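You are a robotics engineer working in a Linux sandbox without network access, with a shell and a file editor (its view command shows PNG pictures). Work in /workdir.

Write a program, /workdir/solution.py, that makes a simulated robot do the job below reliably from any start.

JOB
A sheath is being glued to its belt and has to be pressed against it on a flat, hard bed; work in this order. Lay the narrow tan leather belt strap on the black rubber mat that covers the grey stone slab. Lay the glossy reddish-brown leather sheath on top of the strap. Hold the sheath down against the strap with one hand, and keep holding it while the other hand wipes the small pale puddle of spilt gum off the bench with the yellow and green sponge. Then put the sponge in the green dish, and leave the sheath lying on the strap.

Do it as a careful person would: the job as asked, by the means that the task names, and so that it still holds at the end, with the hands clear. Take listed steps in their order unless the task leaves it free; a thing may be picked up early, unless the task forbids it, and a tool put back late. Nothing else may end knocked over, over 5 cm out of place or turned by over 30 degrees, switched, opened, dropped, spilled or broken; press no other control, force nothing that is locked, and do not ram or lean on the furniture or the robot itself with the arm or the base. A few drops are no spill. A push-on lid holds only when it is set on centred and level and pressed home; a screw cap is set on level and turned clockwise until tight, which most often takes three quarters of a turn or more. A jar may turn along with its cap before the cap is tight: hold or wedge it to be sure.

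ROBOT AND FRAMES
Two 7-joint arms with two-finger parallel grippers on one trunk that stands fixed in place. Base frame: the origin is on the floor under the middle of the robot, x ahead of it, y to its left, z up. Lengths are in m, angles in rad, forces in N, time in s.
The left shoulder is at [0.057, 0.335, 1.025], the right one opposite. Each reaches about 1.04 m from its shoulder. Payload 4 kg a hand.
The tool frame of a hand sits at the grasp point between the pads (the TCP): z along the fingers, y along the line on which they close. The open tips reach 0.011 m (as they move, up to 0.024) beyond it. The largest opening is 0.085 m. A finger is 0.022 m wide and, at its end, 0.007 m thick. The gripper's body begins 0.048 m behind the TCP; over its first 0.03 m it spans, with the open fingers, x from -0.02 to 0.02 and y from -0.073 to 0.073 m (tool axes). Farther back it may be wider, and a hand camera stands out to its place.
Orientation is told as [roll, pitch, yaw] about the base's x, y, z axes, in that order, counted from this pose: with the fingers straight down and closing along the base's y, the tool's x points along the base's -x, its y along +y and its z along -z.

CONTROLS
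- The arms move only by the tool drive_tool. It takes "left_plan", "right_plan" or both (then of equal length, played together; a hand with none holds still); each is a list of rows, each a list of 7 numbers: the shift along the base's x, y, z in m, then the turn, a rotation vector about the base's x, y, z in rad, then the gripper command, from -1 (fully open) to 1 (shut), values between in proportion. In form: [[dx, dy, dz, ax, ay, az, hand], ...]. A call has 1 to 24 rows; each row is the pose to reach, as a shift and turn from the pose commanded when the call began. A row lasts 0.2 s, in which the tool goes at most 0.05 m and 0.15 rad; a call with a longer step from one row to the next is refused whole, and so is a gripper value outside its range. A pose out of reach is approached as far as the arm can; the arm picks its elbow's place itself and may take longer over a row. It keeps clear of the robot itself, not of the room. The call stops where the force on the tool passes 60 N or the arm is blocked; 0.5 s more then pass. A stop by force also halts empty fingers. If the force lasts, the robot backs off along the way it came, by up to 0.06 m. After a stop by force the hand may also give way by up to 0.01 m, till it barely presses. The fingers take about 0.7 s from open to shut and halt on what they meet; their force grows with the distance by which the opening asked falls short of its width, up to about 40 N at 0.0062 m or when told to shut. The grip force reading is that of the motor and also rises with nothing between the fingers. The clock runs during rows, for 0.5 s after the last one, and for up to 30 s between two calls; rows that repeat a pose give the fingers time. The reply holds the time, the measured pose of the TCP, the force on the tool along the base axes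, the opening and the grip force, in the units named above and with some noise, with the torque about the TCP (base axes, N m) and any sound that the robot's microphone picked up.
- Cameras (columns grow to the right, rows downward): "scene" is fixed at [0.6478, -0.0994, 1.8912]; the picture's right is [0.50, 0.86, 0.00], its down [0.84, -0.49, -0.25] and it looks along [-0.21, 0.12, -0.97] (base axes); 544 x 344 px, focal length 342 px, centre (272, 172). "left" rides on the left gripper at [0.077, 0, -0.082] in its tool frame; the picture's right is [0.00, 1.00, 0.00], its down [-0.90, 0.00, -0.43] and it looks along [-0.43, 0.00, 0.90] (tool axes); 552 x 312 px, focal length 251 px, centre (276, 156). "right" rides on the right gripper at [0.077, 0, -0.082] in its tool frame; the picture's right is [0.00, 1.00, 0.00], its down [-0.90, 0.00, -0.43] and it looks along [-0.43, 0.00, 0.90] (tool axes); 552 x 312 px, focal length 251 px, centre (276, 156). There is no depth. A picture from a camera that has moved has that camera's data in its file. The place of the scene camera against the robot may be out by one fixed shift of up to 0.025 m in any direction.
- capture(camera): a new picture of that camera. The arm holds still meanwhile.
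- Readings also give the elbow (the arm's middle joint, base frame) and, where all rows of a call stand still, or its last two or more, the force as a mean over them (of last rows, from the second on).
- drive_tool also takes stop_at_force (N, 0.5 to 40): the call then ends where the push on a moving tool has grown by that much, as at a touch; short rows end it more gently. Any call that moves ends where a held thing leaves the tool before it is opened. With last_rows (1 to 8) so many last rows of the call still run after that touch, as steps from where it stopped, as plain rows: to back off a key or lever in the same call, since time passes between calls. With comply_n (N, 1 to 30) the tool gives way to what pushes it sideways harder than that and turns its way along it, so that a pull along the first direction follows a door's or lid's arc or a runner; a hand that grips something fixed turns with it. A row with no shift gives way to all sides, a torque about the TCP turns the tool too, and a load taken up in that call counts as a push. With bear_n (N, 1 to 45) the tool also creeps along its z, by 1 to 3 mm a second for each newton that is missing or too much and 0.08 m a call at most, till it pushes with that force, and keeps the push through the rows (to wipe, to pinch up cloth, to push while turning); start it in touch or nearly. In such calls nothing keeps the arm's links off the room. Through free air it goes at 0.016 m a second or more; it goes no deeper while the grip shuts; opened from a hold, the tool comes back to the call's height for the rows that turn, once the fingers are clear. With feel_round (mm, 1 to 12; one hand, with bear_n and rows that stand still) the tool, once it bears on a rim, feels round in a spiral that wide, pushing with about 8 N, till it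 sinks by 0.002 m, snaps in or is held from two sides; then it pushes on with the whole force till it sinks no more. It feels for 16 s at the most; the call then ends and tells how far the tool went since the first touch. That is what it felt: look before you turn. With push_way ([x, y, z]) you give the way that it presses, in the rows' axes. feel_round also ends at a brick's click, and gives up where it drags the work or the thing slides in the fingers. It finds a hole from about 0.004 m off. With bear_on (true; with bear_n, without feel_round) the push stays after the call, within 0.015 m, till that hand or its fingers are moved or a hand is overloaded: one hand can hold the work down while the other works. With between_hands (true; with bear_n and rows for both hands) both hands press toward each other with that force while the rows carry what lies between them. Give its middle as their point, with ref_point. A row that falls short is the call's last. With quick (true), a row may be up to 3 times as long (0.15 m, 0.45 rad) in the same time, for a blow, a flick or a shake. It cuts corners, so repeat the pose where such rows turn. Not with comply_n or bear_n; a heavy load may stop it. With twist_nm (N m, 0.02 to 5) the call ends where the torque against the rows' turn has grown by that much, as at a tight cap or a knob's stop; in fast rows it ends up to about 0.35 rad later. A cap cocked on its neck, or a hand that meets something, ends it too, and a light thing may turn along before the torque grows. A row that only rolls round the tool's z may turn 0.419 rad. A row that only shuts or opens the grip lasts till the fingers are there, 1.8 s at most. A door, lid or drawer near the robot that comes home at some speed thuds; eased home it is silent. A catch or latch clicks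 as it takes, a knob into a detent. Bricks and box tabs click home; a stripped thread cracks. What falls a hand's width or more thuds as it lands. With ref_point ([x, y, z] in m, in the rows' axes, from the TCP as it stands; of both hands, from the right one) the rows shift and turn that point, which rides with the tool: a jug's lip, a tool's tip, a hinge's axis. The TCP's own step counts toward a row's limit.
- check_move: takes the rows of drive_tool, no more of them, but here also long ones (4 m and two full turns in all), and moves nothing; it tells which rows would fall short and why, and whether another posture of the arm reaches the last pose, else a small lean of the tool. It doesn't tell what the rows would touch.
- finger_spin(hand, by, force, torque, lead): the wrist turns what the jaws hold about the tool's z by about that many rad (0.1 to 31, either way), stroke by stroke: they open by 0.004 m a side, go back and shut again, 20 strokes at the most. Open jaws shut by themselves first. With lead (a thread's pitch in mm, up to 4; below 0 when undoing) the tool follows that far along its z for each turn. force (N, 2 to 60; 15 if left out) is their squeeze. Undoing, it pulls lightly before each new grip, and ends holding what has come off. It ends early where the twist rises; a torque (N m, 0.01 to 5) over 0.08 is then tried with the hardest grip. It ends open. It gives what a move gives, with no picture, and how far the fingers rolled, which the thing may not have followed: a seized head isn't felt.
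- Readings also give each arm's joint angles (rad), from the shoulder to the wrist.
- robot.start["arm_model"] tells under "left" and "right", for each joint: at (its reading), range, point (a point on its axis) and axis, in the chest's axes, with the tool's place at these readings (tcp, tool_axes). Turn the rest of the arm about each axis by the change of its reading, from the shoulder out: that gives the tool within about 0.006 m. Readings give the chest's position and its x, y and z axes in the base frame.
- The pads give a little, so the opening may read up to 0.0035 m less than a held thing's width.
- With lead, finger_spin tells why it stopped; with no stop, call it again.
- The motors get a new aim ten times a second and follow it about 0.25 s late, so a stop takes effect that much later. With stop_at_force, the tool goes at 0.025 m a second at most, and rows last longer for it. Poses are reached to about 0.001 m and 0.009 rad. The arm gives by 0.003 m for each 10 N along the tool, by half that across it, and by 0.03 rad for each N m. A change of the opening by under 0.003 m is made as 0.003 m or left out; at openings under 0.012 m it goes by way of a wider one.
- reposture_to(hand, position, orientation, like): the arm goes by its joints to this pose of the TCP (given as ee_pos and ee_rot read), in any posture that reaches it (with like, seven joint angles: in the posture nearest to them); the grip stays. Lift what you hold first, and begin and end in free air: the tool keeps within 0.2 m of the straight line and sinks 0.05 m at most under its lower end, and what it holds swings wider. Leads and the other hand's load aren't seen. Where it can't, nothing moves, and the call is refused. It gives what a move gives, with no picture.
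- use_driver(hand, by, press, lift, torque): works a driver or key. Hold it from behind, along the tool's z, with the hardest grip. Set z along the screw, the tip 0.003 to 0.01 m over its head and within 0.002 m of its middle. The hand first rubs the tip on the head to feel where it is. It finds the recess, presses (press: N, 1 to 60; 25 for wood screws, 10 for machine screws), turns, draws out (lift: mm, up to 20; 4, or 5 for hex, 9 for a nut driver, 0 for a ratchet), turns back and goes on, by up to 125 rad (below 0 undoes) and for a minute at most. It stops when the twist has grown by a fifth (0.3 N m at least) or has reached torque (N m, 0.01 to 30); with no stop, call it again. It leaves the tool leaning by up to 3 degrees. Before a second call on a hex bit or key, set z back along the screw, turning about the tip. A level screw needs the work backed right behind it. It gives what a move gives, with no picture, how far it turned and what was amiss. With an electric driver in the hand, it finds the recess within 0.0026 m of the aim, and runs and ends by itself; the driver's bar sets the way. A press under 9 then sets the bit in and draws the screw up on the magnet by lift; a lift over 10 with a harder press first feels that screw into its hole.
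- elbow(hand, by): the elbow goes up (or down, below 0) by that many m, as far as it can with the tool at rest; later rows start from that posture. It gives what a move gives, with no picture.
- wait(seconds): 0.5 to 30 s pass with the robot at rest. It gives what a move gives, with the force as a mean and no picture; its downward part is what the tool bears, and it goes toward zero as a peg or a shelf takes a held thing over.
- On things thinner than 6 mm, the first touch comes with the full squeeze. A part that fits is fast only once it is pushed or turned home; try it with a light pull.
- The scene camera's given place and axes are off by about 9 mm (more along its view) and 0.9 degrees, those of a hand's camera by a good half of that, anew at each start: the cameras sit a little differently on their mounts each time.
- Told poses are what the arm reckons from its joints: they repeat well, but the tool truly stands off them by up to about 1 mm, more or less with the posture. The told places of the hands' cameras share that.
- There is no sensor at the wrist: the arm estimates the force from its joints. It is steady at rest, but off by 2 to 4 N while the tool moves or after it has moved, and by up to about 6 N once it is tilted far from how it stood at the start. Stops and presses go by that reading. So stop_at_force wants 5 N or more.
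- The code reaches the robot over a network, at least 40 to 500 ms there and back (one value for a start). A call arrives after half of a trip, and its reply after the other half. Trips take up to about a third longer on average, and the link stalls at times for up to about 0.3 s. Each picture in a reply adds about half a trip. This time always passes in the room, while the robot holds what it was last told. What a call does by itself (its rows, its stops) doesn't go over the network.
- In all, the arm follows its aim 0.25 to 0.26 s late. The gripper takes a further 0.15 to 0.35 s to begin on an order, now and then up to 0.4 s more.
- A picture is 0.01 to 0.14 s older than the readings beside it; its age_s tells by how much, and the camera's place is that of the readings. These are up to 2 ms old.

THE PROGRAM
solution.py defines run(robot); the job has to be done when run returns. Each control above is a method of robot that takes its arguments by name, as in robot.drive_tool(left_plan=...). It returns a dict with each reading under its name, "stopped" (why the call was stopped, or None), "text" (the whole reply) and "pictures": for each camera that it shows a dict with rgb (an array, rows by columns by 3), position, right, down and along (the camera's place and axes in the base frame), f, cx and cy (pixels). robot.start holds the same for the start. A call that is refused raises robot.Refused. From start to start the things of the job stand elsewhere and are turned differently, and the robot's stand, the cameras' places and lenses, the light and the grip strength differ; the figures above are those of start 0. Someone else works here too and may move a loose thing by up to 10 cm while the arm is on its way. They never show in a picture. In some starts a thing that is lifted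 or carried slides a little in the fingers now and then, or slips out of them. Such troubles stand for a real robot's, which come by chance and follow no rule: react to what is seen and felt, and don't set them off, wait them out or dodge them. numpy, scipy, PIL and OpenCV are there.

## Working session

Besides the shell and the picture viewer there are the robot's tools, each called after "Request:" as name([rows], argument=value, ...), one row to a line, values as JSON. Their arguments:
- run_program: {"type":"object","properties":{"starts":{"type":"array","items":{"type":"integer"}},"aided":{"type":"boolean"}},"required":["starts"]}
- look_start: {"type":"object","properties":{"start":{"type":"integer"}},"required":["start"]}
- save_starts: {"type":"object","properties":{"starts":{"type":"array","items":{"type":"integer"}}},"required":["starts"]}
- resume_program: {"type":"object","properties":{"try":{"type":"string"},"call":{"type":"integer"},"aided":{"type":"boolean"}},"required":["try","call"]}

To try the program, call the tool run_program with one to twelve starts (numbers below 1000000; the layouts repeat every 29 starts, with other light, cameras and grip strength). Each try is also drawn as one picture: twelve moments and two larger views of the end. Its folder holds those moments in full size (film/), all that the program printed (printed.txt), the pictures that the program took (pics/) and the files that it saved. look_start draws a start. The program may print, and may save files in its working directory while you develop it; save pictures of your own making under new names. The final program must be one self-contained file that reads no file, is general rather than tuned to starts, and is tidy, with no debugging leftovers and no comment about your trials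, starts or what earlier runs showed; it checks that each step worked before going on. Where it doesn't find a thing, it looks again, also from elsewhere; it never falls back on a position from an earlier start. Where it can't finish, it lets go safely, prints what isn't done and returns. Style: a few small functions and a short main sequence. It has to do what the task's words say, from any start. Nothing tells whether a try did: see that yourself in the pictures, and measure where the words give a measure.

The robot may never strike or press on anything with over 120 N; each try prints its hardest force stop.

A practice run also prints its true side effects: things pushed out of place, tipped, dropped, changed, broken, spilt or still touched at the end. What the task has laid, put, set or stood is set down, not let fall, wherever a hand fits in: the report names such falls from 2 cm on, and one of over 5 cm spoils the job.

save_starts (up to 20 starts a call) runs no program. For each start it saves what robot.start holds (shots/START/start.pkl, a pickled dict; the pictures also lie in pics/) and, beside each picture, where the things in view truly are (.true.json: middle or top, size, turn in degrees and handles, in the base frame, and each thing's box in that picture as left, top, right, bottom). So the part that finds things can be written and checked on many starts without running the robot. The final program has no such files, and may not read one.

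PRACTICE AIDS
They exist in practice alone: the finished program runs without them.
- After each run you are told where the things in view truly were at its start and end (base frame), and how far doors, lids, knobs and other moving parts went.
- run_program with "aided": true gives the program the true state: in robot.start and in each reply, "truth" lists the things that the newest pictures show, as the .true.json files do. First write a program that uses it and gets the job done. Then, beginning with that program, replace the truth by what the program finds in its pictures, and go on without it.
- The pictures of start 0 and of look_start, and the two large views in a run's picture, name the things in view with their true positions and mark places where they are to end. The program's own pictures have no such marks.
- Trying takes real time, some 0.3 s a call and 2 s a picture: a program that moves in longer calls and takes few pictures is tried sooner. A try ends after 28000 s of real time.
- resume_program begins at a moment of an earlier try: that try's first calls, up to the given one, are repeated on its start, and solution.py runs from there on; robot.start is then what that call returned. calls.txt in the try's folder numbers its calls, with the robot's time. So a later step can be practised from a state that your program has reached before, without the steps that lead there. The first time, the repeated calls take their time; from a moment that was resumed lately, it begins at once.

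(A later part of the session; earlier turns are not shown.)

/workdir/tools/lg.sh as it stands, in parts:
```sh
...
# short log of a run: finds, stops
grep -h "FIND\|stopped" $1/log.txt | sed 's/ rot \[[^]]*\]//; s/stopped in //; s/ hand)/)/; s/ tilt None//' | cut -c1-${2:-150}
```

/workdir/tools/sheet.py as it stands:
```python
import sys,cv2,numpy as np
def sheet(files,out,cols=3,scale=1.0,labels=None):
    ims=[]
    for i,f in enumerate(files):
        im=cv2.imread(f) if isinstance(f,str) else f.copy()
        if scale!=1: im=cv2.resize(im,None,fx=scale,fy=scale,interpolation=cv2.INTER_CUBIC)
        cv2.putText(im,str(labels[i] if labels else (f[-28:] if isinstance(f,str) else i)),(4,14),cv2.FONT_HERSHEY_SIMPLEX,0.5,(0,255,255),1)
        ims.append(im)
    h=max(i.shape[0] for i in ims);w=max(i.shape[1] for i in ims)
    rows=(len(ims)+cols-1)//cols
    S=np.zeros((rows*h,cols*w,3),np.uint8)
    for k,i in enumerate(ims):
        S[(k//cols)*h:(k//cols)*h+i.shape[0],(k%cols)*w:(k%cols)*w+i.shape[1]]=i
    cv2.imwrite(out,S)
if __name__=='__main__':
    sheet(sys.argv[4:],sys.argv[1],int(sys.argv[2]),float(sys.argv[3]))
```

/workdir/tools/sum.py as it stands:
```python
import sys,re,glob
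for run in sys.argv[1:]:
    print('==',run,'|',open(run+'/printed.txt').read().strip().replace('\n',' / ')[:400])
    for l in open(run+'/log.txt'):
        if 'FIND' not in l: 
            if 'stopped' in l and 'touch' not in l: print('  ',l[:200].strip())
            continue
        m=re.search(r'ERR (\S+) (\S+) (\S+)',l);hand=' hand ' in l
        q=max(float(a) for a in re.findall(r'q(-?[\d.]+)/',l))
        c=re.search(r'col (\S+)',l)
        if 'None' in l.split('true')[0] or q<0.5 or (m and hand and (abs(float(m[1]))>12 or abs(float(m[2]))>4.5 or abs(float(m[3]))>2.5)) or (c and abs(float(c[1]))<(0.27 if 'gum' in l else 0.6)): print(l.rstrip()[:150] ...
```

Request:
run_program(starts=[3,9,14,15,16,19,21,24], aided=true)

```text
start 3: the program ran to its end; ended at 156 s after 87 calls; force stops 0; side effects: none; picture: runs/014_start3/film.png
truly, at the start (base frame, m): leather strap middle [0.559, 0.01, 0.912], turned 180.0 degrees; pounding mat middle [0.622, -0.335, 0.948], turned -179.0 degrees; russet sheath middle [0.56, 0.08, 0.919], turned 180.0 degrees; sponge middle [0.656, -0.113, 0.926]; green dish middle [0.544, 0.266, 0.922], turned -125.0 degrees; pack of chalk middle [0.665, -0.239, 0.963], turned 175.0 degrees; pack of tracing film middle [0.685, -0.232, 0.955], turned -178.0 degrees; granite slab middle [0.625, -0.33, 0.927], turned 180.0 degrees
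truly, at the end (base frame, m): pounding mat middle [0.622, -0.335, 0.948], turned -179.0 degrees; russet sheath middle [0.611, -0.35, 0.964], turned 180.0 degrees; sponge middle [0.546, 0.266, 0.937]; green dish middle [0.544, 0.266, 0.922], turned -125.0 degrees; granite slab middle [0.625, -0.33, 0.927], turned 180.0 degrees; pack of chalk middle [0.665, -0.239, 0.963], turned 175.0 degrees; pack of tracing film middle [0.685, -0.232, 0.955], turned -178.0 degrees; yellow note middle [0.675, 0.551, 0.911], its own corners [[0.698, 0.606, 0.91], [0.617, 0.563, 0.911], [0.653, 0.496, 0.91], [0.734, 0.539, 0.91]], 100% lying open; glue bottle middle [0.711, 0.334, 0.929], turned -171.0 degrees
truly, parts that move: press ram slides from 0 (shut) to 23 (open) mm: 0 at the start, 0 to 0 on the way, 0 at the end
done

start 9: the program ran to its end; ended at 162 s after 88 calls; force stops 0; side effects: none; picture: runs/014_start9/film.png
truly, at the start (base frame, m): leather strap middle [0.559, 0.06, 0.912], turned 180.0 degrees; pounding mat middle [0.622, -0.285, 0.948], turned -179.0 degrees; russet sheath middle [0.56, 0.13, 0.919], turned 180.0 degrees; sponge middle [0.651, -0.067, 0.926]; green dish middle [0.482, 0.371, 0.922], turned -59.0 degrees; pack of chalk middle [0.665, -0.189, 0.963], turned 175.0 degrees; granite slab middle [0.625, -0.28, 0.927], turned 180.0 degrees; glue bottle middle [0.711, 0.384, 0.929], turned -171.0 degrees; pack of tracing film middle [0.685, -0.182, 0.955], turned -178.0 degrees; bag of blue beads middle [0.78, 0.209, 0.93]
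truly, at the end (base frame, m): pounding mat middle [0.623, -0.285, 0.948], turned -179.0 degrees; russet sheath middle [0.605, -0.296, 0.964], turned -180.0 degrees; sponge middle [0.48, 0.368, 0.936]; green dish middle [0.482, 0.371, 0.922], turned -59.0 degrees; yellow note middle [0.246, 0.68, 0.92], its own corners [[0.295, 0.71, 0.91], [0.195, 0.707, 0.91], [0.197, 0.649, 0.91], [0.297, 0.652, 0.91]], 87% lying open; granite slab middle [0.625, -0.28, 0.927], turned 180.0 degrees; pack of chalk middle [0.666, -0.189, 0.963], turned 175.0 degrees; leg cord middle [0.347, 0.754, 0.912]; pack of tracing film middle [0.686, -0.182, 0.955], turned -178.0 degrees; press ram middle [0.59, -0.585, 1.123], slid to 0.0 (shut 0.0, open 0.023); yellow note middle [0.676, 0.601, 0.911], its own corners [[0.698, 0.656, 0.91], [0.617, 0.613, 0.911], [0.653, 0.546, 0.91], [0.734, 0.589, 0.91]], 100% lying open; glue bottle middle [0.711, 0.384, 0.929], turned -171.0 degrees
truly, parts that move: press ram slides from 0 (shut) to 23 (open) mm: 0 at the start, 0 to 0 on the way, 0 at the end; lace box lid turns from 0 (shut) to 140 (open) degrees: -0 at the start, -0 to -0 on the way, -0 at the end
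done

start 14: the program ran to its end; ended at 204 s after 105 calls; force stops 0; side effects: none; picture: runs/014_start14/film.png
truly, at the start (base frame, m): leather strap middle [0.609, 0.06, 0.912], turned 180.0 degrees; pounding mat middle [0.672, -0.285, 0.948], turned -179.0 degrees; russet sheath middle [0.61, 0.13, 0.919], turned 180.0 degrees; sponge middle [0.739, -0.014, 0.926]; green dish middle [0.558, 0.392, 0.922], turned 82.0 degrees; pack of chalk middle [0.715, -0.189, 0.963], turned 175.0 degrees; granite slab middle [0.675, -0.28, 0.927], turned 180.0 degrees; pack of tracing film middle [0.735, -0.182, 0.955], turned -178.0 degrees
truly, at the end (base frame, m): pounding mat middle [0.673, -0.285, 0.948], turned -179.0 degrees; russet sheath middle [0.672, -0.324, 0.964], turned 179.0 degrees; sponge middle [0.56, 0.39, 0.936]; green dish middle [0.558, 0.392, 0.922], turned 82.0 degrees; granite slab middle [0.675, -0.28, 0.927], turned 180.0 degrees; pack of chalk middle [0.716, -0.189, 0.963], turned 175.0 degrees; pack of tracing film middle [0.736, -0.182, 0.955], turned -178.0 degrees
truly, parts that move: press ram slides from 0 (shut) to 23 (open) mm: 0 at the start, 0 to 0 on the way, 0 at the end
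trying again: the strap has slipped from the fingers
done

start 15: the program ran to its end; ended at 213 s after 120 calls; force stops 0; side effects: none; picture: runs/014_start15/film.png
truly, at the start (base frame, m): leather strap middle [0.559, 0.06, 0.912], turned 180.0 degrees; pounding mat middle [0.622, -0.285, 0.948], turned -179.0 degrees; russet sheath middle [0.507, 0.199, 0.919], turned 151.0 degrees; sponge middle [0.704, 0.033, 0.926]; green dish middle [0.495, 0.384, 0.922], turned 47.0 degrees; pack of chalk middle [0.665, -0.189, 0.963], turned 175.0 degrees; pack of tracing film middle [0.685, -0.182, 0.955], turned -178.0 degrees; granite slab middle [0.625, -0.28, 0.927], turned 180.0 degrees; glue bottle middle [0.711, 0.384, 0.929], turned -171.0 degrees; bag of blue beads middle [0.78, 0.209, 0.93]; conditioner jar middle [0.817, 0.108, 0.937], turned 166.0 degrees
truly, at the end (base frame, m): leather strap middle [0.6, -0.3, 0.953], turned -180.0 degrees; pounding mat middle [0.622, -0.285, 0.948], turned -179.0 degrees; russet sheath middle [0.568, -0.091, 0.919], turned 174.0 degrees; sponge middle [0.704, 0.033, 0.926]; green dish middle [0.495, 0.384, 0.922], turned 47.0 degrees; granite slab middle [0.625, -0.28, 0.927], turned 180.0 degrees; pack of chalk middle [0.665, -0.189, 0.963], turned 175.0 degrees; pack of tracing film middle [0.685, -0.182, 0.955], turned -178.0 degrees; glue bottle middle [0.711, 0.384, 0.929], turned -171.0 degrees
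truly, parts that move: press ram slides from 0 (shut) to 23 (open) mm: 0 at the start, 0 to 0 on the way, 0 at the end
trying again: the fingers have come down on something beside the sheath
trying again: the sheath has slipped from the fingers
trying again: the sheath has slipped from the fingers
trying again: the fingers have come down on something beside the sheath
trying again: the fingers have come down on something beside the sheath
trying again: the fingers have come down on something beside the sheath
trying again: the fingers have come down on something beside the sheath
stopped, as too many tries have failed; not done: lay the sheath on the strap, hold the sheath down, wipe up the gum, put the sponge in the dish, leave the sheath on the strap

start 16: the program ran to its end; ended at 229 s after 122 calls; force stops 0; side effects: none; picture: runs/014_start16/film.png
truly, at the start (base frame, m): leather strap middle [0.559, 0.11, 0.912], turned 180.0 degrees; pounding mat middle [0.622, -0.235, 0.948], turned -179.0 degrees; russet sheath middle [0.606, 0.257, 0.919], turned -79.0 degrees; sponge middle [0.646, -0.002, 0.926]; green dish middle [0.495, 0.481, 0.922], turned 33.0 degrees; pack of chalk middle [0.665, -0.139, 0.963], turned 175.0 degrees; granite slab middle [0.625, -0.23, 0.927], turned 180.0 degrees; pack of tracing film middle [0.685, -0.132, 0.955], turned -178.0 degrees
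truly, at the end (base frame, m): leather strap middle [0.607, -0.245, 0.953], turned -180.0 degrees; pounding mat middle [0.623, -0.235, 0.948], turned -179.0 degrees; russet sheath middle [0.599, -0.244, 0.964], turned 2.0 degrees; sponge middle [0.494, 0.479, 0.936]; green dish middle [0.495, 0.481, 0.922], turned 33.0 degrees; granite slab middle [0.625, -0.23, 0.927], turned 180.0 degrees; press ram middle [0.59, -0.535, 1.123], slid to 0.0 (shut 0.0, open 0.023); yellow note middle [0.246, 0.73, 0.92], its own corners [[0.295, 0.76, 0.91], [0.195, 0.757, 0.91], [0.197, 0.699, 0.91], [0.297, 0.702, 0.91]], 87% lying open; pack of chalk middle [0.666, -0.139, 0.963], turned 175.0 degrees; pack of tracing film middle [0.686, -0.132, 0.955], turned -178.0 degrees; leg cord middle [0.347, 0.804, 0.912]; glue bottle middle [0.711, 0.434, 0.929], turned -171.0 degrees; yellow note middle [0.676, 0.651, 0.911], its own corners [[0.698, 0.706, 0.91], [0.617, 0.663, 0.911], [0.653, 0.596, 0.91], [0.734, 0.639, 0.91]], 100% lying open; long sheath middle [0.17, 0.785, 0.921], turned -169.0 degrees
truly, parts that move: press ram slides from 0 (shut) to 23 (open) mm: 0 at the start, 0 to 0 on the way, 0 at the end; press lever turns from 0 (shut) to 26 (open) degrees: -0 at the start, -0 to -0 on the way, -0 at the end; lace box lid turns from 0 (shut) to 140 (open) degrees: -0 at the start, -0 to -0 on the way, -0 at the end
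trying again: the strap has slipped from the fingers
done

start 19: the program ran to its end; ended at 224 s after 109 calls; force stops 0; side effects: none; picture: runs/014_start19/film.png
truly, at the start (base frame, m): leather strap middle [0.559, 0.11, 0.912], turned 180.0 degrees; pounding mat middle [0.622, -0.235, 0.948], turned -179.0 degrees; russet sheath middle [0.582, 0.268, 0.919], turned -11.0 degrees; sponge middle [0.632, 0.008, 0.926]; green dish middle [0.559, 0.418, 0.922], turned 108.0 degrees; pack of chalk middle [0.665, -0.139, 0.963], turned 175.0 degrees; granite slab middle [0.625, -0.23, 0.927], turned 180.0 degrees; pack of tracing film middle [0.685, -0.132, 0.955], turned -178.0 degrees
truly, at the end (base frame, m): leather strap middle [0.602, -0.248, 0.953], turned -180.0 degrees; pounding mat middle [0.623, -0.235, 0.948], turned -179.0 degrees; russet sheath middle [0.594, -0.247, 0.964], turned 1.0 degrees; sponge middle [0.558, 0.41, 0.938]; green dish middle [0.559, 0.418, 0.922], turned 108.0 degrees; granite slab middle [0.625, -0.23, 0.927], turned 180.0 degrees; yellow note middle [0.246, 0.73, 0.92], its own corners [[0.295, 0.76, 0.91], [0.195, 0.757, 0.91], [0.197, 0.699, 0.91], [0.297, 0.702, 0.91]], 87% lying open; pack of chalk middle [0.666, -0.139, 0.963], turned 175.0 degrees; pack of tracing film middle [0.686, -0.132, 0.955], turned -178.0 degrees; glue bottle middle [0.711, 0.434, 0.929], turned -171.0 degrees; yellow note middle [0.676, 0.651, 0.911], its own corners [[0.698, 0.706, 0.91], [0.617, 0.663, 0.911], [0.653, 0.596, 0.91], [0.734, 0.639, 0.91]], 100% lying open; long sheath middle [0.17, 0.785, 0.921], turned -169.0 degrees
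done

start 21: the program ran to its end; ended at 185 s after 88 calls; force stops 0; side effects: none; picture: runs/014_start21/film.png
truly, at the start (base frame, m): leather strap middle [0.582, 0.132, 0.912], turned -162.0 degrees; pounding mat middle [0.622, -0.285, 0.948], turned -179.0 degrees; russet sheath middle [0.51, 0.222, 0.919], turned 1.0 degrees; sponge middle [0.685, 0.004, 0.926]; green dish middle [0.547, 0.375, 0.922], turned -29.0 degrees; pack of chalk middle [0.665, -0.189, 0.963], turned 175.0 degrees; pack of tracing film middle [0.685, -0.182, 0.955], turned -178.0 degrees; granite slab middle [0.625, -0.28, 0.927], turned 180.0 degrees; glue bottle middle [0.711, 0.384, 0.929], turned -171.0 degrees
truly, at the end (base frame, m): leather strap middle [0.605, -0.3, 0.953], turned -180.0 degrees; pounding mat middle [0.623, -0.285, 0.948], turned -179.0 degrees; russet sheath middle [0.601, -0.3, 0.964], turned 0.0 degrees; sponge middle [0.547, 0.373, 0.936]; green dish middle [0.547, 0.375, 0.922], turned -29.0 degrees; granite slab middle [0.625, -0.28, 0.927], turned 180.0 degrees; pack of chalk middle [0.666, -0.189, 0.963], turned 175.0 degrees; pack of tracing film middle [0.686, -0.182, 0.955], turned -178.0 degrees; yellow note middle [0.676, 0.601, 0.911], its own corners [[0.698, 0.656, 0.91], [0.617, 0.613, 0.911], [0.653, 0.546, 0.91], [0.734, 0.589, 0.91]], 100% lying open; glue bottle middle [0.711, 0.384, 0.929], turned -171.0 degrees
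truly, parts that move: press ram slides from 0 (shut) to 23 (open) mm: 0 at the start, 0 to 0 on the way, 0 at the end
done

start 24: the program ran to its end; ended at 152 s after 94 calls; force stops 0; side effects: leather strap was let fall 4 cm into its place; picture: runs/014_start24/film.png
truly, at the start (base frame, m): leather strap middle [0.609, 0.11, 0.912], turned 180.0 degrees; pounding mat middle [0.672, -0.235, 0.948], turned -179.0 degrees; russet sheath middle [0.632, 0.181, 0.919], turned 179.0 degrees; sponge middle [0.744, 0.052, 0.926]; green dish middle [0.552, 0.46, 0.922], turned 66.0 degrees; pack of chalk middle [0.715, -0.139, 0.963], turned 175.0 degrees; granite slab middle [0.675, -0.23, 0.927], turned 180.0 degrees; pack of tracing film middle [0.735, -0.132, 0.955], turned -178.0 degrees
truly, at the end (base frame, m): leather strap middle [0.647, -0.187, 0.953], turned 173.0 degrees; pounding mat middle [0.672, -0.235, 0.948], turned -179.0 degrees; russet sheath middle [0.632, 0.181, 0.919], turned 179.0 degrees; sponge middle [0.744, 0.052, 0.926]; green dish middle [0.552, 0.46, 0.922], turned 66.0 degrees; granite slab middle [0.675, -0.23, 0.927], turned 180.0 degrees; pack of chalk middle [0.717, -0.136, 0.963], turned 171.0 degrees; pack of tracing film middle [0.735, -0.132, 0.955], turned -178.0 degrees
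truly, parts that move: press ram slides from 0 (shut) to 23 (open) mm: 0 at the start, 0 to 0 on the way, 0 at the end; lace box lid turns from 0 (shut) to 140 (open) degrees: -0 at the start, -0 to -0 on the way, -0 at the end
trying again: the strap has slipped from the fingers
trying again: the fingers have come down on something beside the strap
trying again: the fingers have come down on something beside the strap
trying again: the fingers have come down on something beside the strap
trying again: the fingers have come down on something beside the strap
trying again: the fingers have come down on something beside the strap
trying again: the fingers have come down on something beside the strap
stopped, as too many tries have failed; not done: lay the strap on the mat, lay the sheath on the strap, hold the sheath down, wipe up the gum, put the sponge in the dish, leave the sheath on the strap
```

```bash
cd /workdir && python3 tools/sum.py runs/014_* | cut -c1-190; f(){ sed 's/ tilt None//; s/stopped in //; s/ hand)/)/' $1 | grep -v capture| cut -c1-150; }; echo; f runs/014_start15/log.txt | sed -n 24,82p; echo; f runs/014_start24/log.txt | sed -n 10,34p
```

```text
== runs/014_start14 | trying again: the strap has slipped from the fingers / done
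   FIND slab hand [ 0.69  -0.304] -1 0.910 q0.48/0.96 ERR 15.4 -23.7 -1.0 true [0.675, -0.28, 0.927] tilt 0
   19 t41 r 13 [0.634, -0.0682, 1.0093] rot [0.0, 0.1, 3.13] F [0.6, 0.9, 0.8] gap 0.0 26.2  stopped in row 5 (right hand): the held thing left the tool; the commanded pose is now the measur
== runs/014_start15 | trying again: the fingers have come down on something beside the sheath / trying again: the sheath has slipped from the fingers / trying again: the sheath has slipped f
   51 t106 r 14 [0.5578, -0.0481, 1.017] rot [-0.0, 0.05, 2.92] F [-1.6, -1.1, 0.0] gap 0.0 19.7  stopped in row 8 (right hand): the held thing left the tool; the commanded pose is now the m
   68 t135 r 8 [0.5809, -0.1384, 1.0183] rot [-0.0, 0.0, 3.04] F [0.0, -0.4, -0.5] gap 0.0147 1.7  stopped in row 5 (right hand): the held thing left the tool; the commanded pose is now the 
== runs/014_start16 | trying again: the strap has slipped from the fingers / done
   FIND slab scene [ 0.632 -0.332] -0 0.910 q0.37/1.00 ERR 7.9 -102.0 -0.5 true [0.625, -0.23, 0.927] tilt 0
   FIND slab hand [ 0.634 -0.242] -4 0.910 q0.52/0.92 ERR 9.6 -11.2 -4.0 true [0.625, -0.23, 0.927] tilt 0
   FIND slab hand [ 0.628 -0.224] 0 0.910 q0.62/0.95 ERR 2.9 6.1 0.5 true [0.625, -0.23, 0.927] tilt 0
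   20 t38 r 12 [0.571, 0.0531, 1.0128] rot [0.0, 0.07, 3.14] F [1.9, -1.5, -1.8] gap 0.0 32.7  stopped in row 3 (right hand): the held thing left the tool; the commanded pose is now the meas
   FIND sheath hand [0.602 0.252] -78 0.910 q0.78/0.79 q0.52/0.68 ERR 4.0 -5.3 0.5 true [0.606, 0.257, 0.919] tilt 0
   FIND sheath hand [0.609 0.244] -78 0.910 q0.84/0.76 q0.57/0.51 ERR 13.3 0.4 1.0 true [0.606, 0.257, 0.919] tilt 0
   FIND sheath hand [0.609 0.244] -78 0.910 q0.93/0.63 q0.27/0.32 ERR 13.3 0.5 0.5 true [0.606, 0.257, 0.919] tilt 0
== runs/014_start19 | done
   FIND sheath hand [0.595 0.264] -12 0.910 q0.79/0.82 q0.53/0.52 ERR 13.4 -0.9 -1.0 true [0.582, 0.268, 0.919] tilt 0
   FIND sheath hand [0.595 0.263] -10 0.910 q0.83/0.68 q0.22/0.33 ERR 13.4 -2.2 0.5 true [0.582, 0.268, 0.919] tilt 0
   FIND sheath hand [0.548 0.106] 0 0.910 q0.84/0.83 q0.41/0.62 ERR 13.0 0.0 0.0 true [0.535, 0.106, 0.919] tilt 0
   FIND sheath hand [0.548 0.106] 2 0.910 q0.94/0.63 q0.27/0.23 ERR 13.0 -0.3 1.5 true [0.535, 0.106, 0.919] tilt 0
   FIND sponge hand [0.637 0.012] 58 0.910 q0.49/0.99 q0.07/0.34 col 0.56 ERR 6.3 -1.7 2.6 true [0.632, 0.008, 0.926] tilt None
   FIND dish hand [0.561 0.405] 0 0.910 q0.52/0.53 ERR 2.0 -13.0 0.0 true [0.559, 0.418, 0.922] tilt 0
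   FIND dish hand [0.56  0.405] 0 0.910 q0.51/0.63 ERR 1.0 -13.0 0.0 true [0.559, 0.418, 0.922] tilt 0
   FIND dish hand [0.56  0.417] 0 0.910 q0.48/1.00 ERR 1.0 -1.0 0.0 true [0.559, 0.418, 0.922] tilt 0
== runs/014_start21 | done
== runs/014_start24 | trying again: the strap has slipped from the fingers / trying again: the fingers have come down on something beside the strap / trying again: the fingers have come down
   FIND slab scene [ 0.662 -0.266] -2 0.910 q0.37/1.00 ERR -12.1 -36.3 -1.5 true [0.675, -0.23, 0.927] tilt 0
   18 t41 r 13 [0.6537, -0.2179, 1.0209] rot [-0.0, 0.22, -3.14] F [-1.5, -0.3, -1.2] gap 0.0 26.7  stopped in row 12 (right hand): the held thing left the tool; the commanded pose is now th
   FIND strap hand None q0.00/0.00 q0.27/0.82  true [0.647, -0.187, 0.953] tilt 0
== runs/014_start3 | done
== runs/014_start9 | done
   FIND dish hand [0.482 0.366] 0 0.910 q0.51/0.56 ERR 0.0 -5.0 0.0 true [0.482, 0.371, 0.922] tilt 0

   FIND sheath scene [0.514 0.196] -28 0.910 q0.85/0.90 q0.76/0.89 ERR 7.8 1.2 1.0 true [0.507, 0.199, 0.919] tilt 0
25 t57 r 13 [0.4448, 0.1679, 1.1001] rot [-0.0, 0.42, 2.66] F [1.4, -1.4, -0.1] gap 0.0847 0.0  
   FIND sheath hand [0.505 0.196] -29 0.910 q0.85/0.91 q0.57/0.78 ERR -0.3 -3.5 0.0 true [0.507, 0.199, 0.919] tilt 0
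27 t62 r 11 [0.3699, -0.2507, 1.1601] rot [0.0, 0.0, 3.14] F [-1.6, -1.5, -0.7] gap 0.0847 0.0  
28 t65 l 12 [0.4983, 0.0497, 1.1496] rot [-0.0, 0.42, -3.14] F [-1.1, -0.2, -1.6] gap 0.0851 0.2  
30 t67 l 8 [0.5046, 0.1972, 1.012] rot [0.01, -0.0, 2.63] F [-0.1, 0.8, 0.6] gap 0.0623 0.1  
   FIND sheath hand [0.497 0.203] -28 0.910 q0.88/0.86 q0.45/0.67 ERR -10.4 -1.3 0.5 true [0.507, 0.199, 0.919] tilt 0
32 t70 l 1 [0.497, 0.2018, 1.0119] rot [-0.0, -0.0, 2.64] F [-0.9, -0.2, 0.3] gap 0.0623 0.0  
33 t74 l 22 [0.4972, 0.2022, 0.9457] rot [-0.0, -0.0, 2.64] F [0.5, 0.2, 3.4] gap 0.0623 0.6  row 20 (left): touch
34 t76 l 7 [0.4973, 0.2023, 0.9456] rot [-0.0, -0.0, 2.64] F [-1.7, -1.3, 2.7] gap 0.0623 0.7  row 3 (left): touch
35 t76 l 1 [0.4975, 0.2027, 0.9494] rot [0.0, 0.0, 2.64] F [-1.0, -0.5, 1.8] gap 0.0623 0.1  
36 t78 l 2 [0.4977, 0.2026, 0.949] rot [0.0, 0.0, 2.64] F [-0.3, -2.0, 0.8] gap 0.0784 0.1  
37 t79 l 3 [0.4975, 0.2029, 0.9943] rot [0.0, 0.01, 2.64] F [0.4, -1.3, 1.0] gap 0.0784 0.1  
38 t81 l 4 [0.4975, 0.2031, 1.0605] rot [0.0, 0.01, 2.64] F [-0.6, -0.4, 0.4] gap 0.0784 0.0  
39 t84 l 9 [0.3701, 0.4802, 1.1597] rot [-0.0, -0.0, -3.14] F [0.5, 0.0, 0.8] gap 0.0784 0.0  
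40 t86 r 11 [0.4284, 0.1727, 1.1001] rot [0.0, 0.42, 2.64] F [1.3, -0.4, 2.0] gap 0.0847 0.1  
   FIND sheath hand [0.514 0.147] -27 0.910 q0.83/0.92 q0.51/0.82 ERR 0.6 -2.4 0.0 true [0.515, 0.149, 0.919] tilt 0
42 t90 r 5 [0.5145, 0.1473, 1.0122] rot [-0.0, 0.07, 2.67] F [-1.8, -0.3, -0.3] gap 0.0619 0.1  
   FIND sheath hand [0.509 0.15 ] -26 0.910 q0.87/0.85 q0.41/0.65 ERR -6.4 -1.6 0.5 true [0.515, 0.149, 0.919] tilt 0
44 t92 r 1 [0.5089, 0.1499, 1.0121] rot [0.0, 0.05, 2.68] F [-1.2, -0.2, -0.2] gap 0.0619 0.0  
45 t97 r 22 [0.5087, 0.15, 0.9285] rot [0.0, 0.05, 2.68] F [-0.3, -1.5, 3.2] gap 0.0619 0.0  
46 t98 r 2 [0.5088, 0.1503, 0.9285] rot [0.0, 0.05, 2.68] F [0.0, -0.6, 0.5] gap 0.0619 0.1  row 2 (right): touch
47 t99 r 1 [0.5089, 0.1501, 0.9315] rot [0.0, 0.05, 2.68] F [0.4, -0.8, -0.3] gap 0.0619 0.0  
   FIND sheath hand [0.509 0.15 ] -27 0.910 q0.91/0.51 q0.26/0.18 ERR -6.4 -1.7 -0.5 true [0.515, 0.149, 0.919] tilt 0
49 t103 r 2 [0.5089, 0.1502, 0.9324] rot [0.0, 0.05, 2.68] F [0.6, -0.4, 0.1] gap 0.0437 25.0  
50 t104 r 4 [0.5085, 0.15, 1.0107] rot [0.0, 0.05, 2.68] F [-0.9, -0.1, -2.9] gap 0.0437 25.5  
51 t106 r 14 [0.5578, -0.0481, 1.017] rot [-0.0, 0.05, 2.92] F [-1.6, -1.1, 0.0] gap 0.0 19.7  row 8 (right): the held thing left the tool; the comman
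52 t108 r 2 [0.5577, -0.0478, 1.0169] rot [-0.0, 0.05, 2.92] F [-1.4, -1.1, 0.1] gap 0.0301 0.1  
53 t110 r 3 [0.5572, -0.0477, 1.0627] rot [-0.0, 0.05, 2.92] F [-1.3, 0.2, 1.0] gap 0.0301 0.1  
54 t110 l 1 [0.3702, 0.4797, 1.1596] rot [0.0, 0.0, -3.14] F [0.0, -1.8, 1.8] gap 0.0784 0.1  
55 t112 r 6 [0.4585, 0.161, 1.0998] rot [0.0, 0.42, 2.68] F [0.2, -0.5, 0.2] gap 0.0851 0.0  
   FIND sheath hand [0.552 0.   ] -15 0.910 q0.94/0.71 q0.85/0.56 ERR -1.4 1.7 0.0 true [0.553, -0.002, 0.919] tilt 0
57 t116 r 4 [0.5036, 0.0124, 1.0999] rot [-0.0, 0.42, 2.88] F [0.1, 0.3, 0.3] gap 0.0851 0.0  
   FIND sheath hand [ 0.551 -0.004] -14 0.910 q0.84/0.90 q0.37/0.89 ERR -1.4 -2.3 0.5 true [0.553, -0.002, 0.919] tilt 0
59 t119 r 4 [0.5512, -0.0031, 1.0119] rot [0.0, -0.0, 2.89] F [-0.8, -0.5, -0.1] gap 0.0623 0.1  
   FIND sheath hand [ 0.549 -0.003] -14 0.910 q0.85/0.79 q0.44/0.58 ERR -3.4 -2.3 0.5 true [0.553, -0.002, 0.919] tilt 0
61 t121 r 1 [0.5487, -0.0029, 1.0125] rot [0.0, 0.0, 2.89] F [-1.5, -1.0, -0.1] gap 0.0623 0.1  
62 t126 r 22 [0.5492, -0.0033, 0.9276] rot [0.0, 0.0, 2.89] F [-0.2, -0.7, 3.2] gap 0.0623 0.4  
63 t127 r 2 [0.5491, -0.0033, 0.9276] rot [0.0, -0.0, 2.89] F [-0.4, -1.2, 2.2] gap 0.0623 0.8  row 2 (right): touch
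64 t128 r 1 [0.5492, -0.0032, 0.931] rot [0.0, 0.0, 2.89] F [-1.3, -1.2, 0.3] gap 0.0623 0.0  
   FIND sheath hand [ 0.549 -0.003] -16 0.910 q0.92/0.52 q0.38/0.17 ERR -3.3 -2.3 -1.0 true [0.553, -0.002, 0.919] tilt 0
66 t132 r 2 [0.5494, -0.0034, 0.9317] rot [0.0, 0.0, 2.89] F [-0.9, -1.0, 0.2] gap 0.0437 24.8  
67 t133 r 5 [0.5494, -0.0036, 1.0113] rot [0.0, 0.0, 2.89] F [-0.1, -1.5, -3.2] gap 0.0437 24.8  
68 t135 r 8 [0.5809, -0.1384, 1.0183] rot [-0.0, 0.0, 3.04] F [0.0, -0.4, -0.5] gap 0.0147 1.7  row 5 (right): the held thing left the tool; the comma
69 t137 r 2 [0.5808, -0.138, 1.018] rot [-0.0, 0.0, 3.04] F [-0.2, -0.6, -0.7] gap 0.0308 0.0  
70 t138 r 3 [0.5807, -0.1383, 1.0637] rot [-0.0, 0.0, 3.04] F [0.0, -1.1, -1.1] gap 0.0308 0.1  
71 t139 l 1 [0.3702, 0.48, 1.1604] rot [0.0, 0.0, -3.14] F [0.1, -0.5, 1.4] gap 0.0784 0.2  
72 t141 r 5 [0.5017, 0.0088, 1.0998] rot [0.0, 0.42, 2.89] F [0.9, -0.9, 1.0] gap 0.0851 0.0  
   FIND sheath hand [ 0.567 -0.091] -6 0.910 q0.88/0.90 q0.72/0.73 ERR -1.5 -0.4 -0.5 true [0.568, -0.091, 0.919] tilt 0
74 t143 r 3 [0.5159, -0.0854, 1.1] rot [-0.0, 0.42, 3.03] F [0.2, -0.3, 1.1] gap 0.0851 0.0  
   FIND sheath hand [ 0.566 -0.094] -7 0.910 q0.91/0.88 q0.49/0.82 ERR -1.3 -3.4 -1.0 true [0.568, -0.091, 0.919] tilt 0
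76 t146 r 4 [0.567, -0.0942, 1.0118] rot [-0.0, -0.0, 3.02] F [-1.1, -1.2, -0.3] gap 0.0623 0.0  
   FIND sheath hand [ 0.562 -0.095] -7 0.910 q0.92/0.78 q0.57/0.55 ERR -5.3 -4.5 -1.0 true [0.568, -0.091, 0.919] tilt 0
78 t149 r 1 [0.5621, -0.0947, 1.013] rot [0.0, 0.0, 3.02] F [-0.9, -1.1, -0.7] gap 0.0623 0.0  
79 t152 r 22 [0.5619, -0.0941, 0.9625] rot [0.0, 0.0, 3.02] F [-1.2, -1.6, 2.1] gap 0.0623 1.0  row 15 (right): touch
80 t154 r 12 [0.5615, -0.0942, 0.9625] rot [0.0, 0.01, 3.02] F [-0.9, -0.8, 0.8] gap 0.0623 0.1  row 3 (right): touch
81 t155 r 1 [0.5615, -0.0944, 0.9657] rot [-0.0, 0.0, 3.02] F [-1.2, -1.5, 0.7] gap 0.0623 0.1  
82 t156 r 2 [0.5615, -0.0944, 0.9656] rot [-0.0, 0.0, 3.02] F [-1.3, -1.5, 0.7] gap 0.0784 0.1  
83 t157 r 3 [0.5614, -0.0947, 1.0116] rot [-0.0, 0.0, 3.02] F [-2.2, -0.8, -1.1] gap 0.0784 0.2  

10 t25 r 4 [0.6125, 0.1088, 1.0117] rot [0.0, 0.22, 3.14] F [-2.6, -0.6, 0.1] gap 0.044 0.0  
   FIND strap hand [0.613 0.109] 0 0.910 q0.79/1.00 q0.29/0.35 ERR 4.0 -1.0 0.0 true [0.609, 0.11, 0.912] tilt 0
12 t27 r 1 [0.6127, 0.1092, 1.0119] rot [0.0, 0.22, -3.14] F [-0.3, -0.9, -0.2] gap 0.044 0.1  
13 t32 r 22 [0.6132, 0.1091, 0.9339] rot [0.0, 0.22, 3.14] F [-1.9, -1.0, 0.7] gap 0.044 0.1  row 22 (right): touch
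14 t34 r 1 [0.6133, 0.1093, 0.9357] rot [0.0, 0.22, 3.14] F [-1.5, -0.7, -0.4] gap 0.044 0.1  
   FIND strap hand [0.613 0.11 ] -0 0.910 q0.70/0.73 q0.44/0.47 ERR 4.0 0.0 -0.5 true [0.609, 0.11, 0.912] tilt 0
16 t36 r 2 [0.6135, 0.1092, 0.9356] rot [0.0, 0.22, 3.14] F [-0.9, -1.8, 1.4] gap 0.0249 33.4  
17 t38 r 4 [0.6128, 0.1081, 1.0112] rot [0.0, 0.22, 3.14] F [-0.4, -0.9, 0.2] gap 0.0249 33.1  
18 t41 r 13 [0.6537, -0.2179, 1.0209] rot [-0.0, 0.22, -3.14] F [-1.5, -0.3, -1.2] gap 0.0 26.7  row 12 (right): the held thing left the tool; the com
19 t42 r 2 [0.654, -0.2175, 1.0209] rot [-0.0, 0.22, -3.14] F [-1.1, -1.5, -1.6] gap 0.0299 0.1  
20 t44 r 3 [0.6534, -0.2176, 1.0665] rot [-0.0, 0.22, -3.14] F [-0.6, -2.3, -1.0] gap 0.0299 0.0  
21 t44 l 1 [0.3697, 0.4802, 1.1596] rot [-0.0, -0.0, 3.14] F [0.1, 0.5, -3.6] gap 0.0851 0.0  
22 t47 r 9 [0.5632, 0.1089, 1.1009] rot [0.0, 0.42, 3.14] F [-0.8, -0.7, 0.1] gap 0.0847 0.1  
   FIND strap hand None q0.00/0.00 q0.27/0.82  true [0.647, -0.187, 0.953] tilt 0
24 t51 r 11 [0.3695, -0.2501, 1.1584] rot [-0.01, 0.0, -3.14] F [-1.6, -1.0, 0.4] gap 0.0847 0.1  
   FIND strap scene [ 0.635 -0.215] -8 0.951 q-0.43/1.00 q0.88/1.00 ERR -7.4 -29.3 -1.5 true [0.647, -0.187, 0.953] tilt 0
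26 t56 r 6 [0.5869, -0.2076, 1.1418] rot [-0.0, 0.42, 2.99] F [-2.4, 0.1, 1.2] gap 0.0847 0.0  
   FIND strap hand [ 0.65  -0.189] -7 0.951 q0.00/-0.00 q0.98/1.00 ERR 3.3 -1.7 -0.5 true [0.647, -0.187, 0.953] tilt 0
28 t58 r 5 [0.6495, -0.1883, 1.0217] rot [-0.0, 0.0, 3.01] F [-1.8, 1.2, 0.8] gap 0.044 0.0  
   FIND strap hand [ 0.654 -0.189] -7 0.951 q0.00/-0.00 q0.98/0.90 ERR 7.3 -0.6 -0.5 true [0.647, -0.187, 0.953] tilt 0
30 t60 r 1 [0.6544, -0.1889, 1.02] rot [-0.0, 0.0, 3.01] F [0.3, 0.3, -0.1] gap 0.044 0.1  
31 t64 r 15 [0.654, -0.1892, 0.9841] rot [0.0, 0.0, 3.01] F [-0.3, -0.3, 3.3] gap 0.044 0.1  row 12 (right): touch
32 t65 r 6 [0.6541, -0.1893, 0.9839] rot [-0.0, 0.0, 3.01] F [-1.4, 0.4, 1.6] gap 0.044 0.2  row 3 (right): touch
33 t66 r 1 [0.6542, -0.1891, 0.9846] rot [0.0, -0.0, 3.01] F [-1.3, 0.8, -1.4] gap 0.044 0.0  
34 t67 r 2 [0.654, -0.1889, 0.9858] rot [0.0, -0.0, 3.01] F [-1.6, -0.6, -0.6] gap 0.0601 0.2  
```

```bash
cd /workdir && python3 tools/sheet.py view/a.png 3 1 $(ls runs/014_start15/pics/*right.png | sed -n '7,18p') $(ls runs/014_start24/pics/*right.png | sed -n '6,8p')
```

```text
(no output)
```

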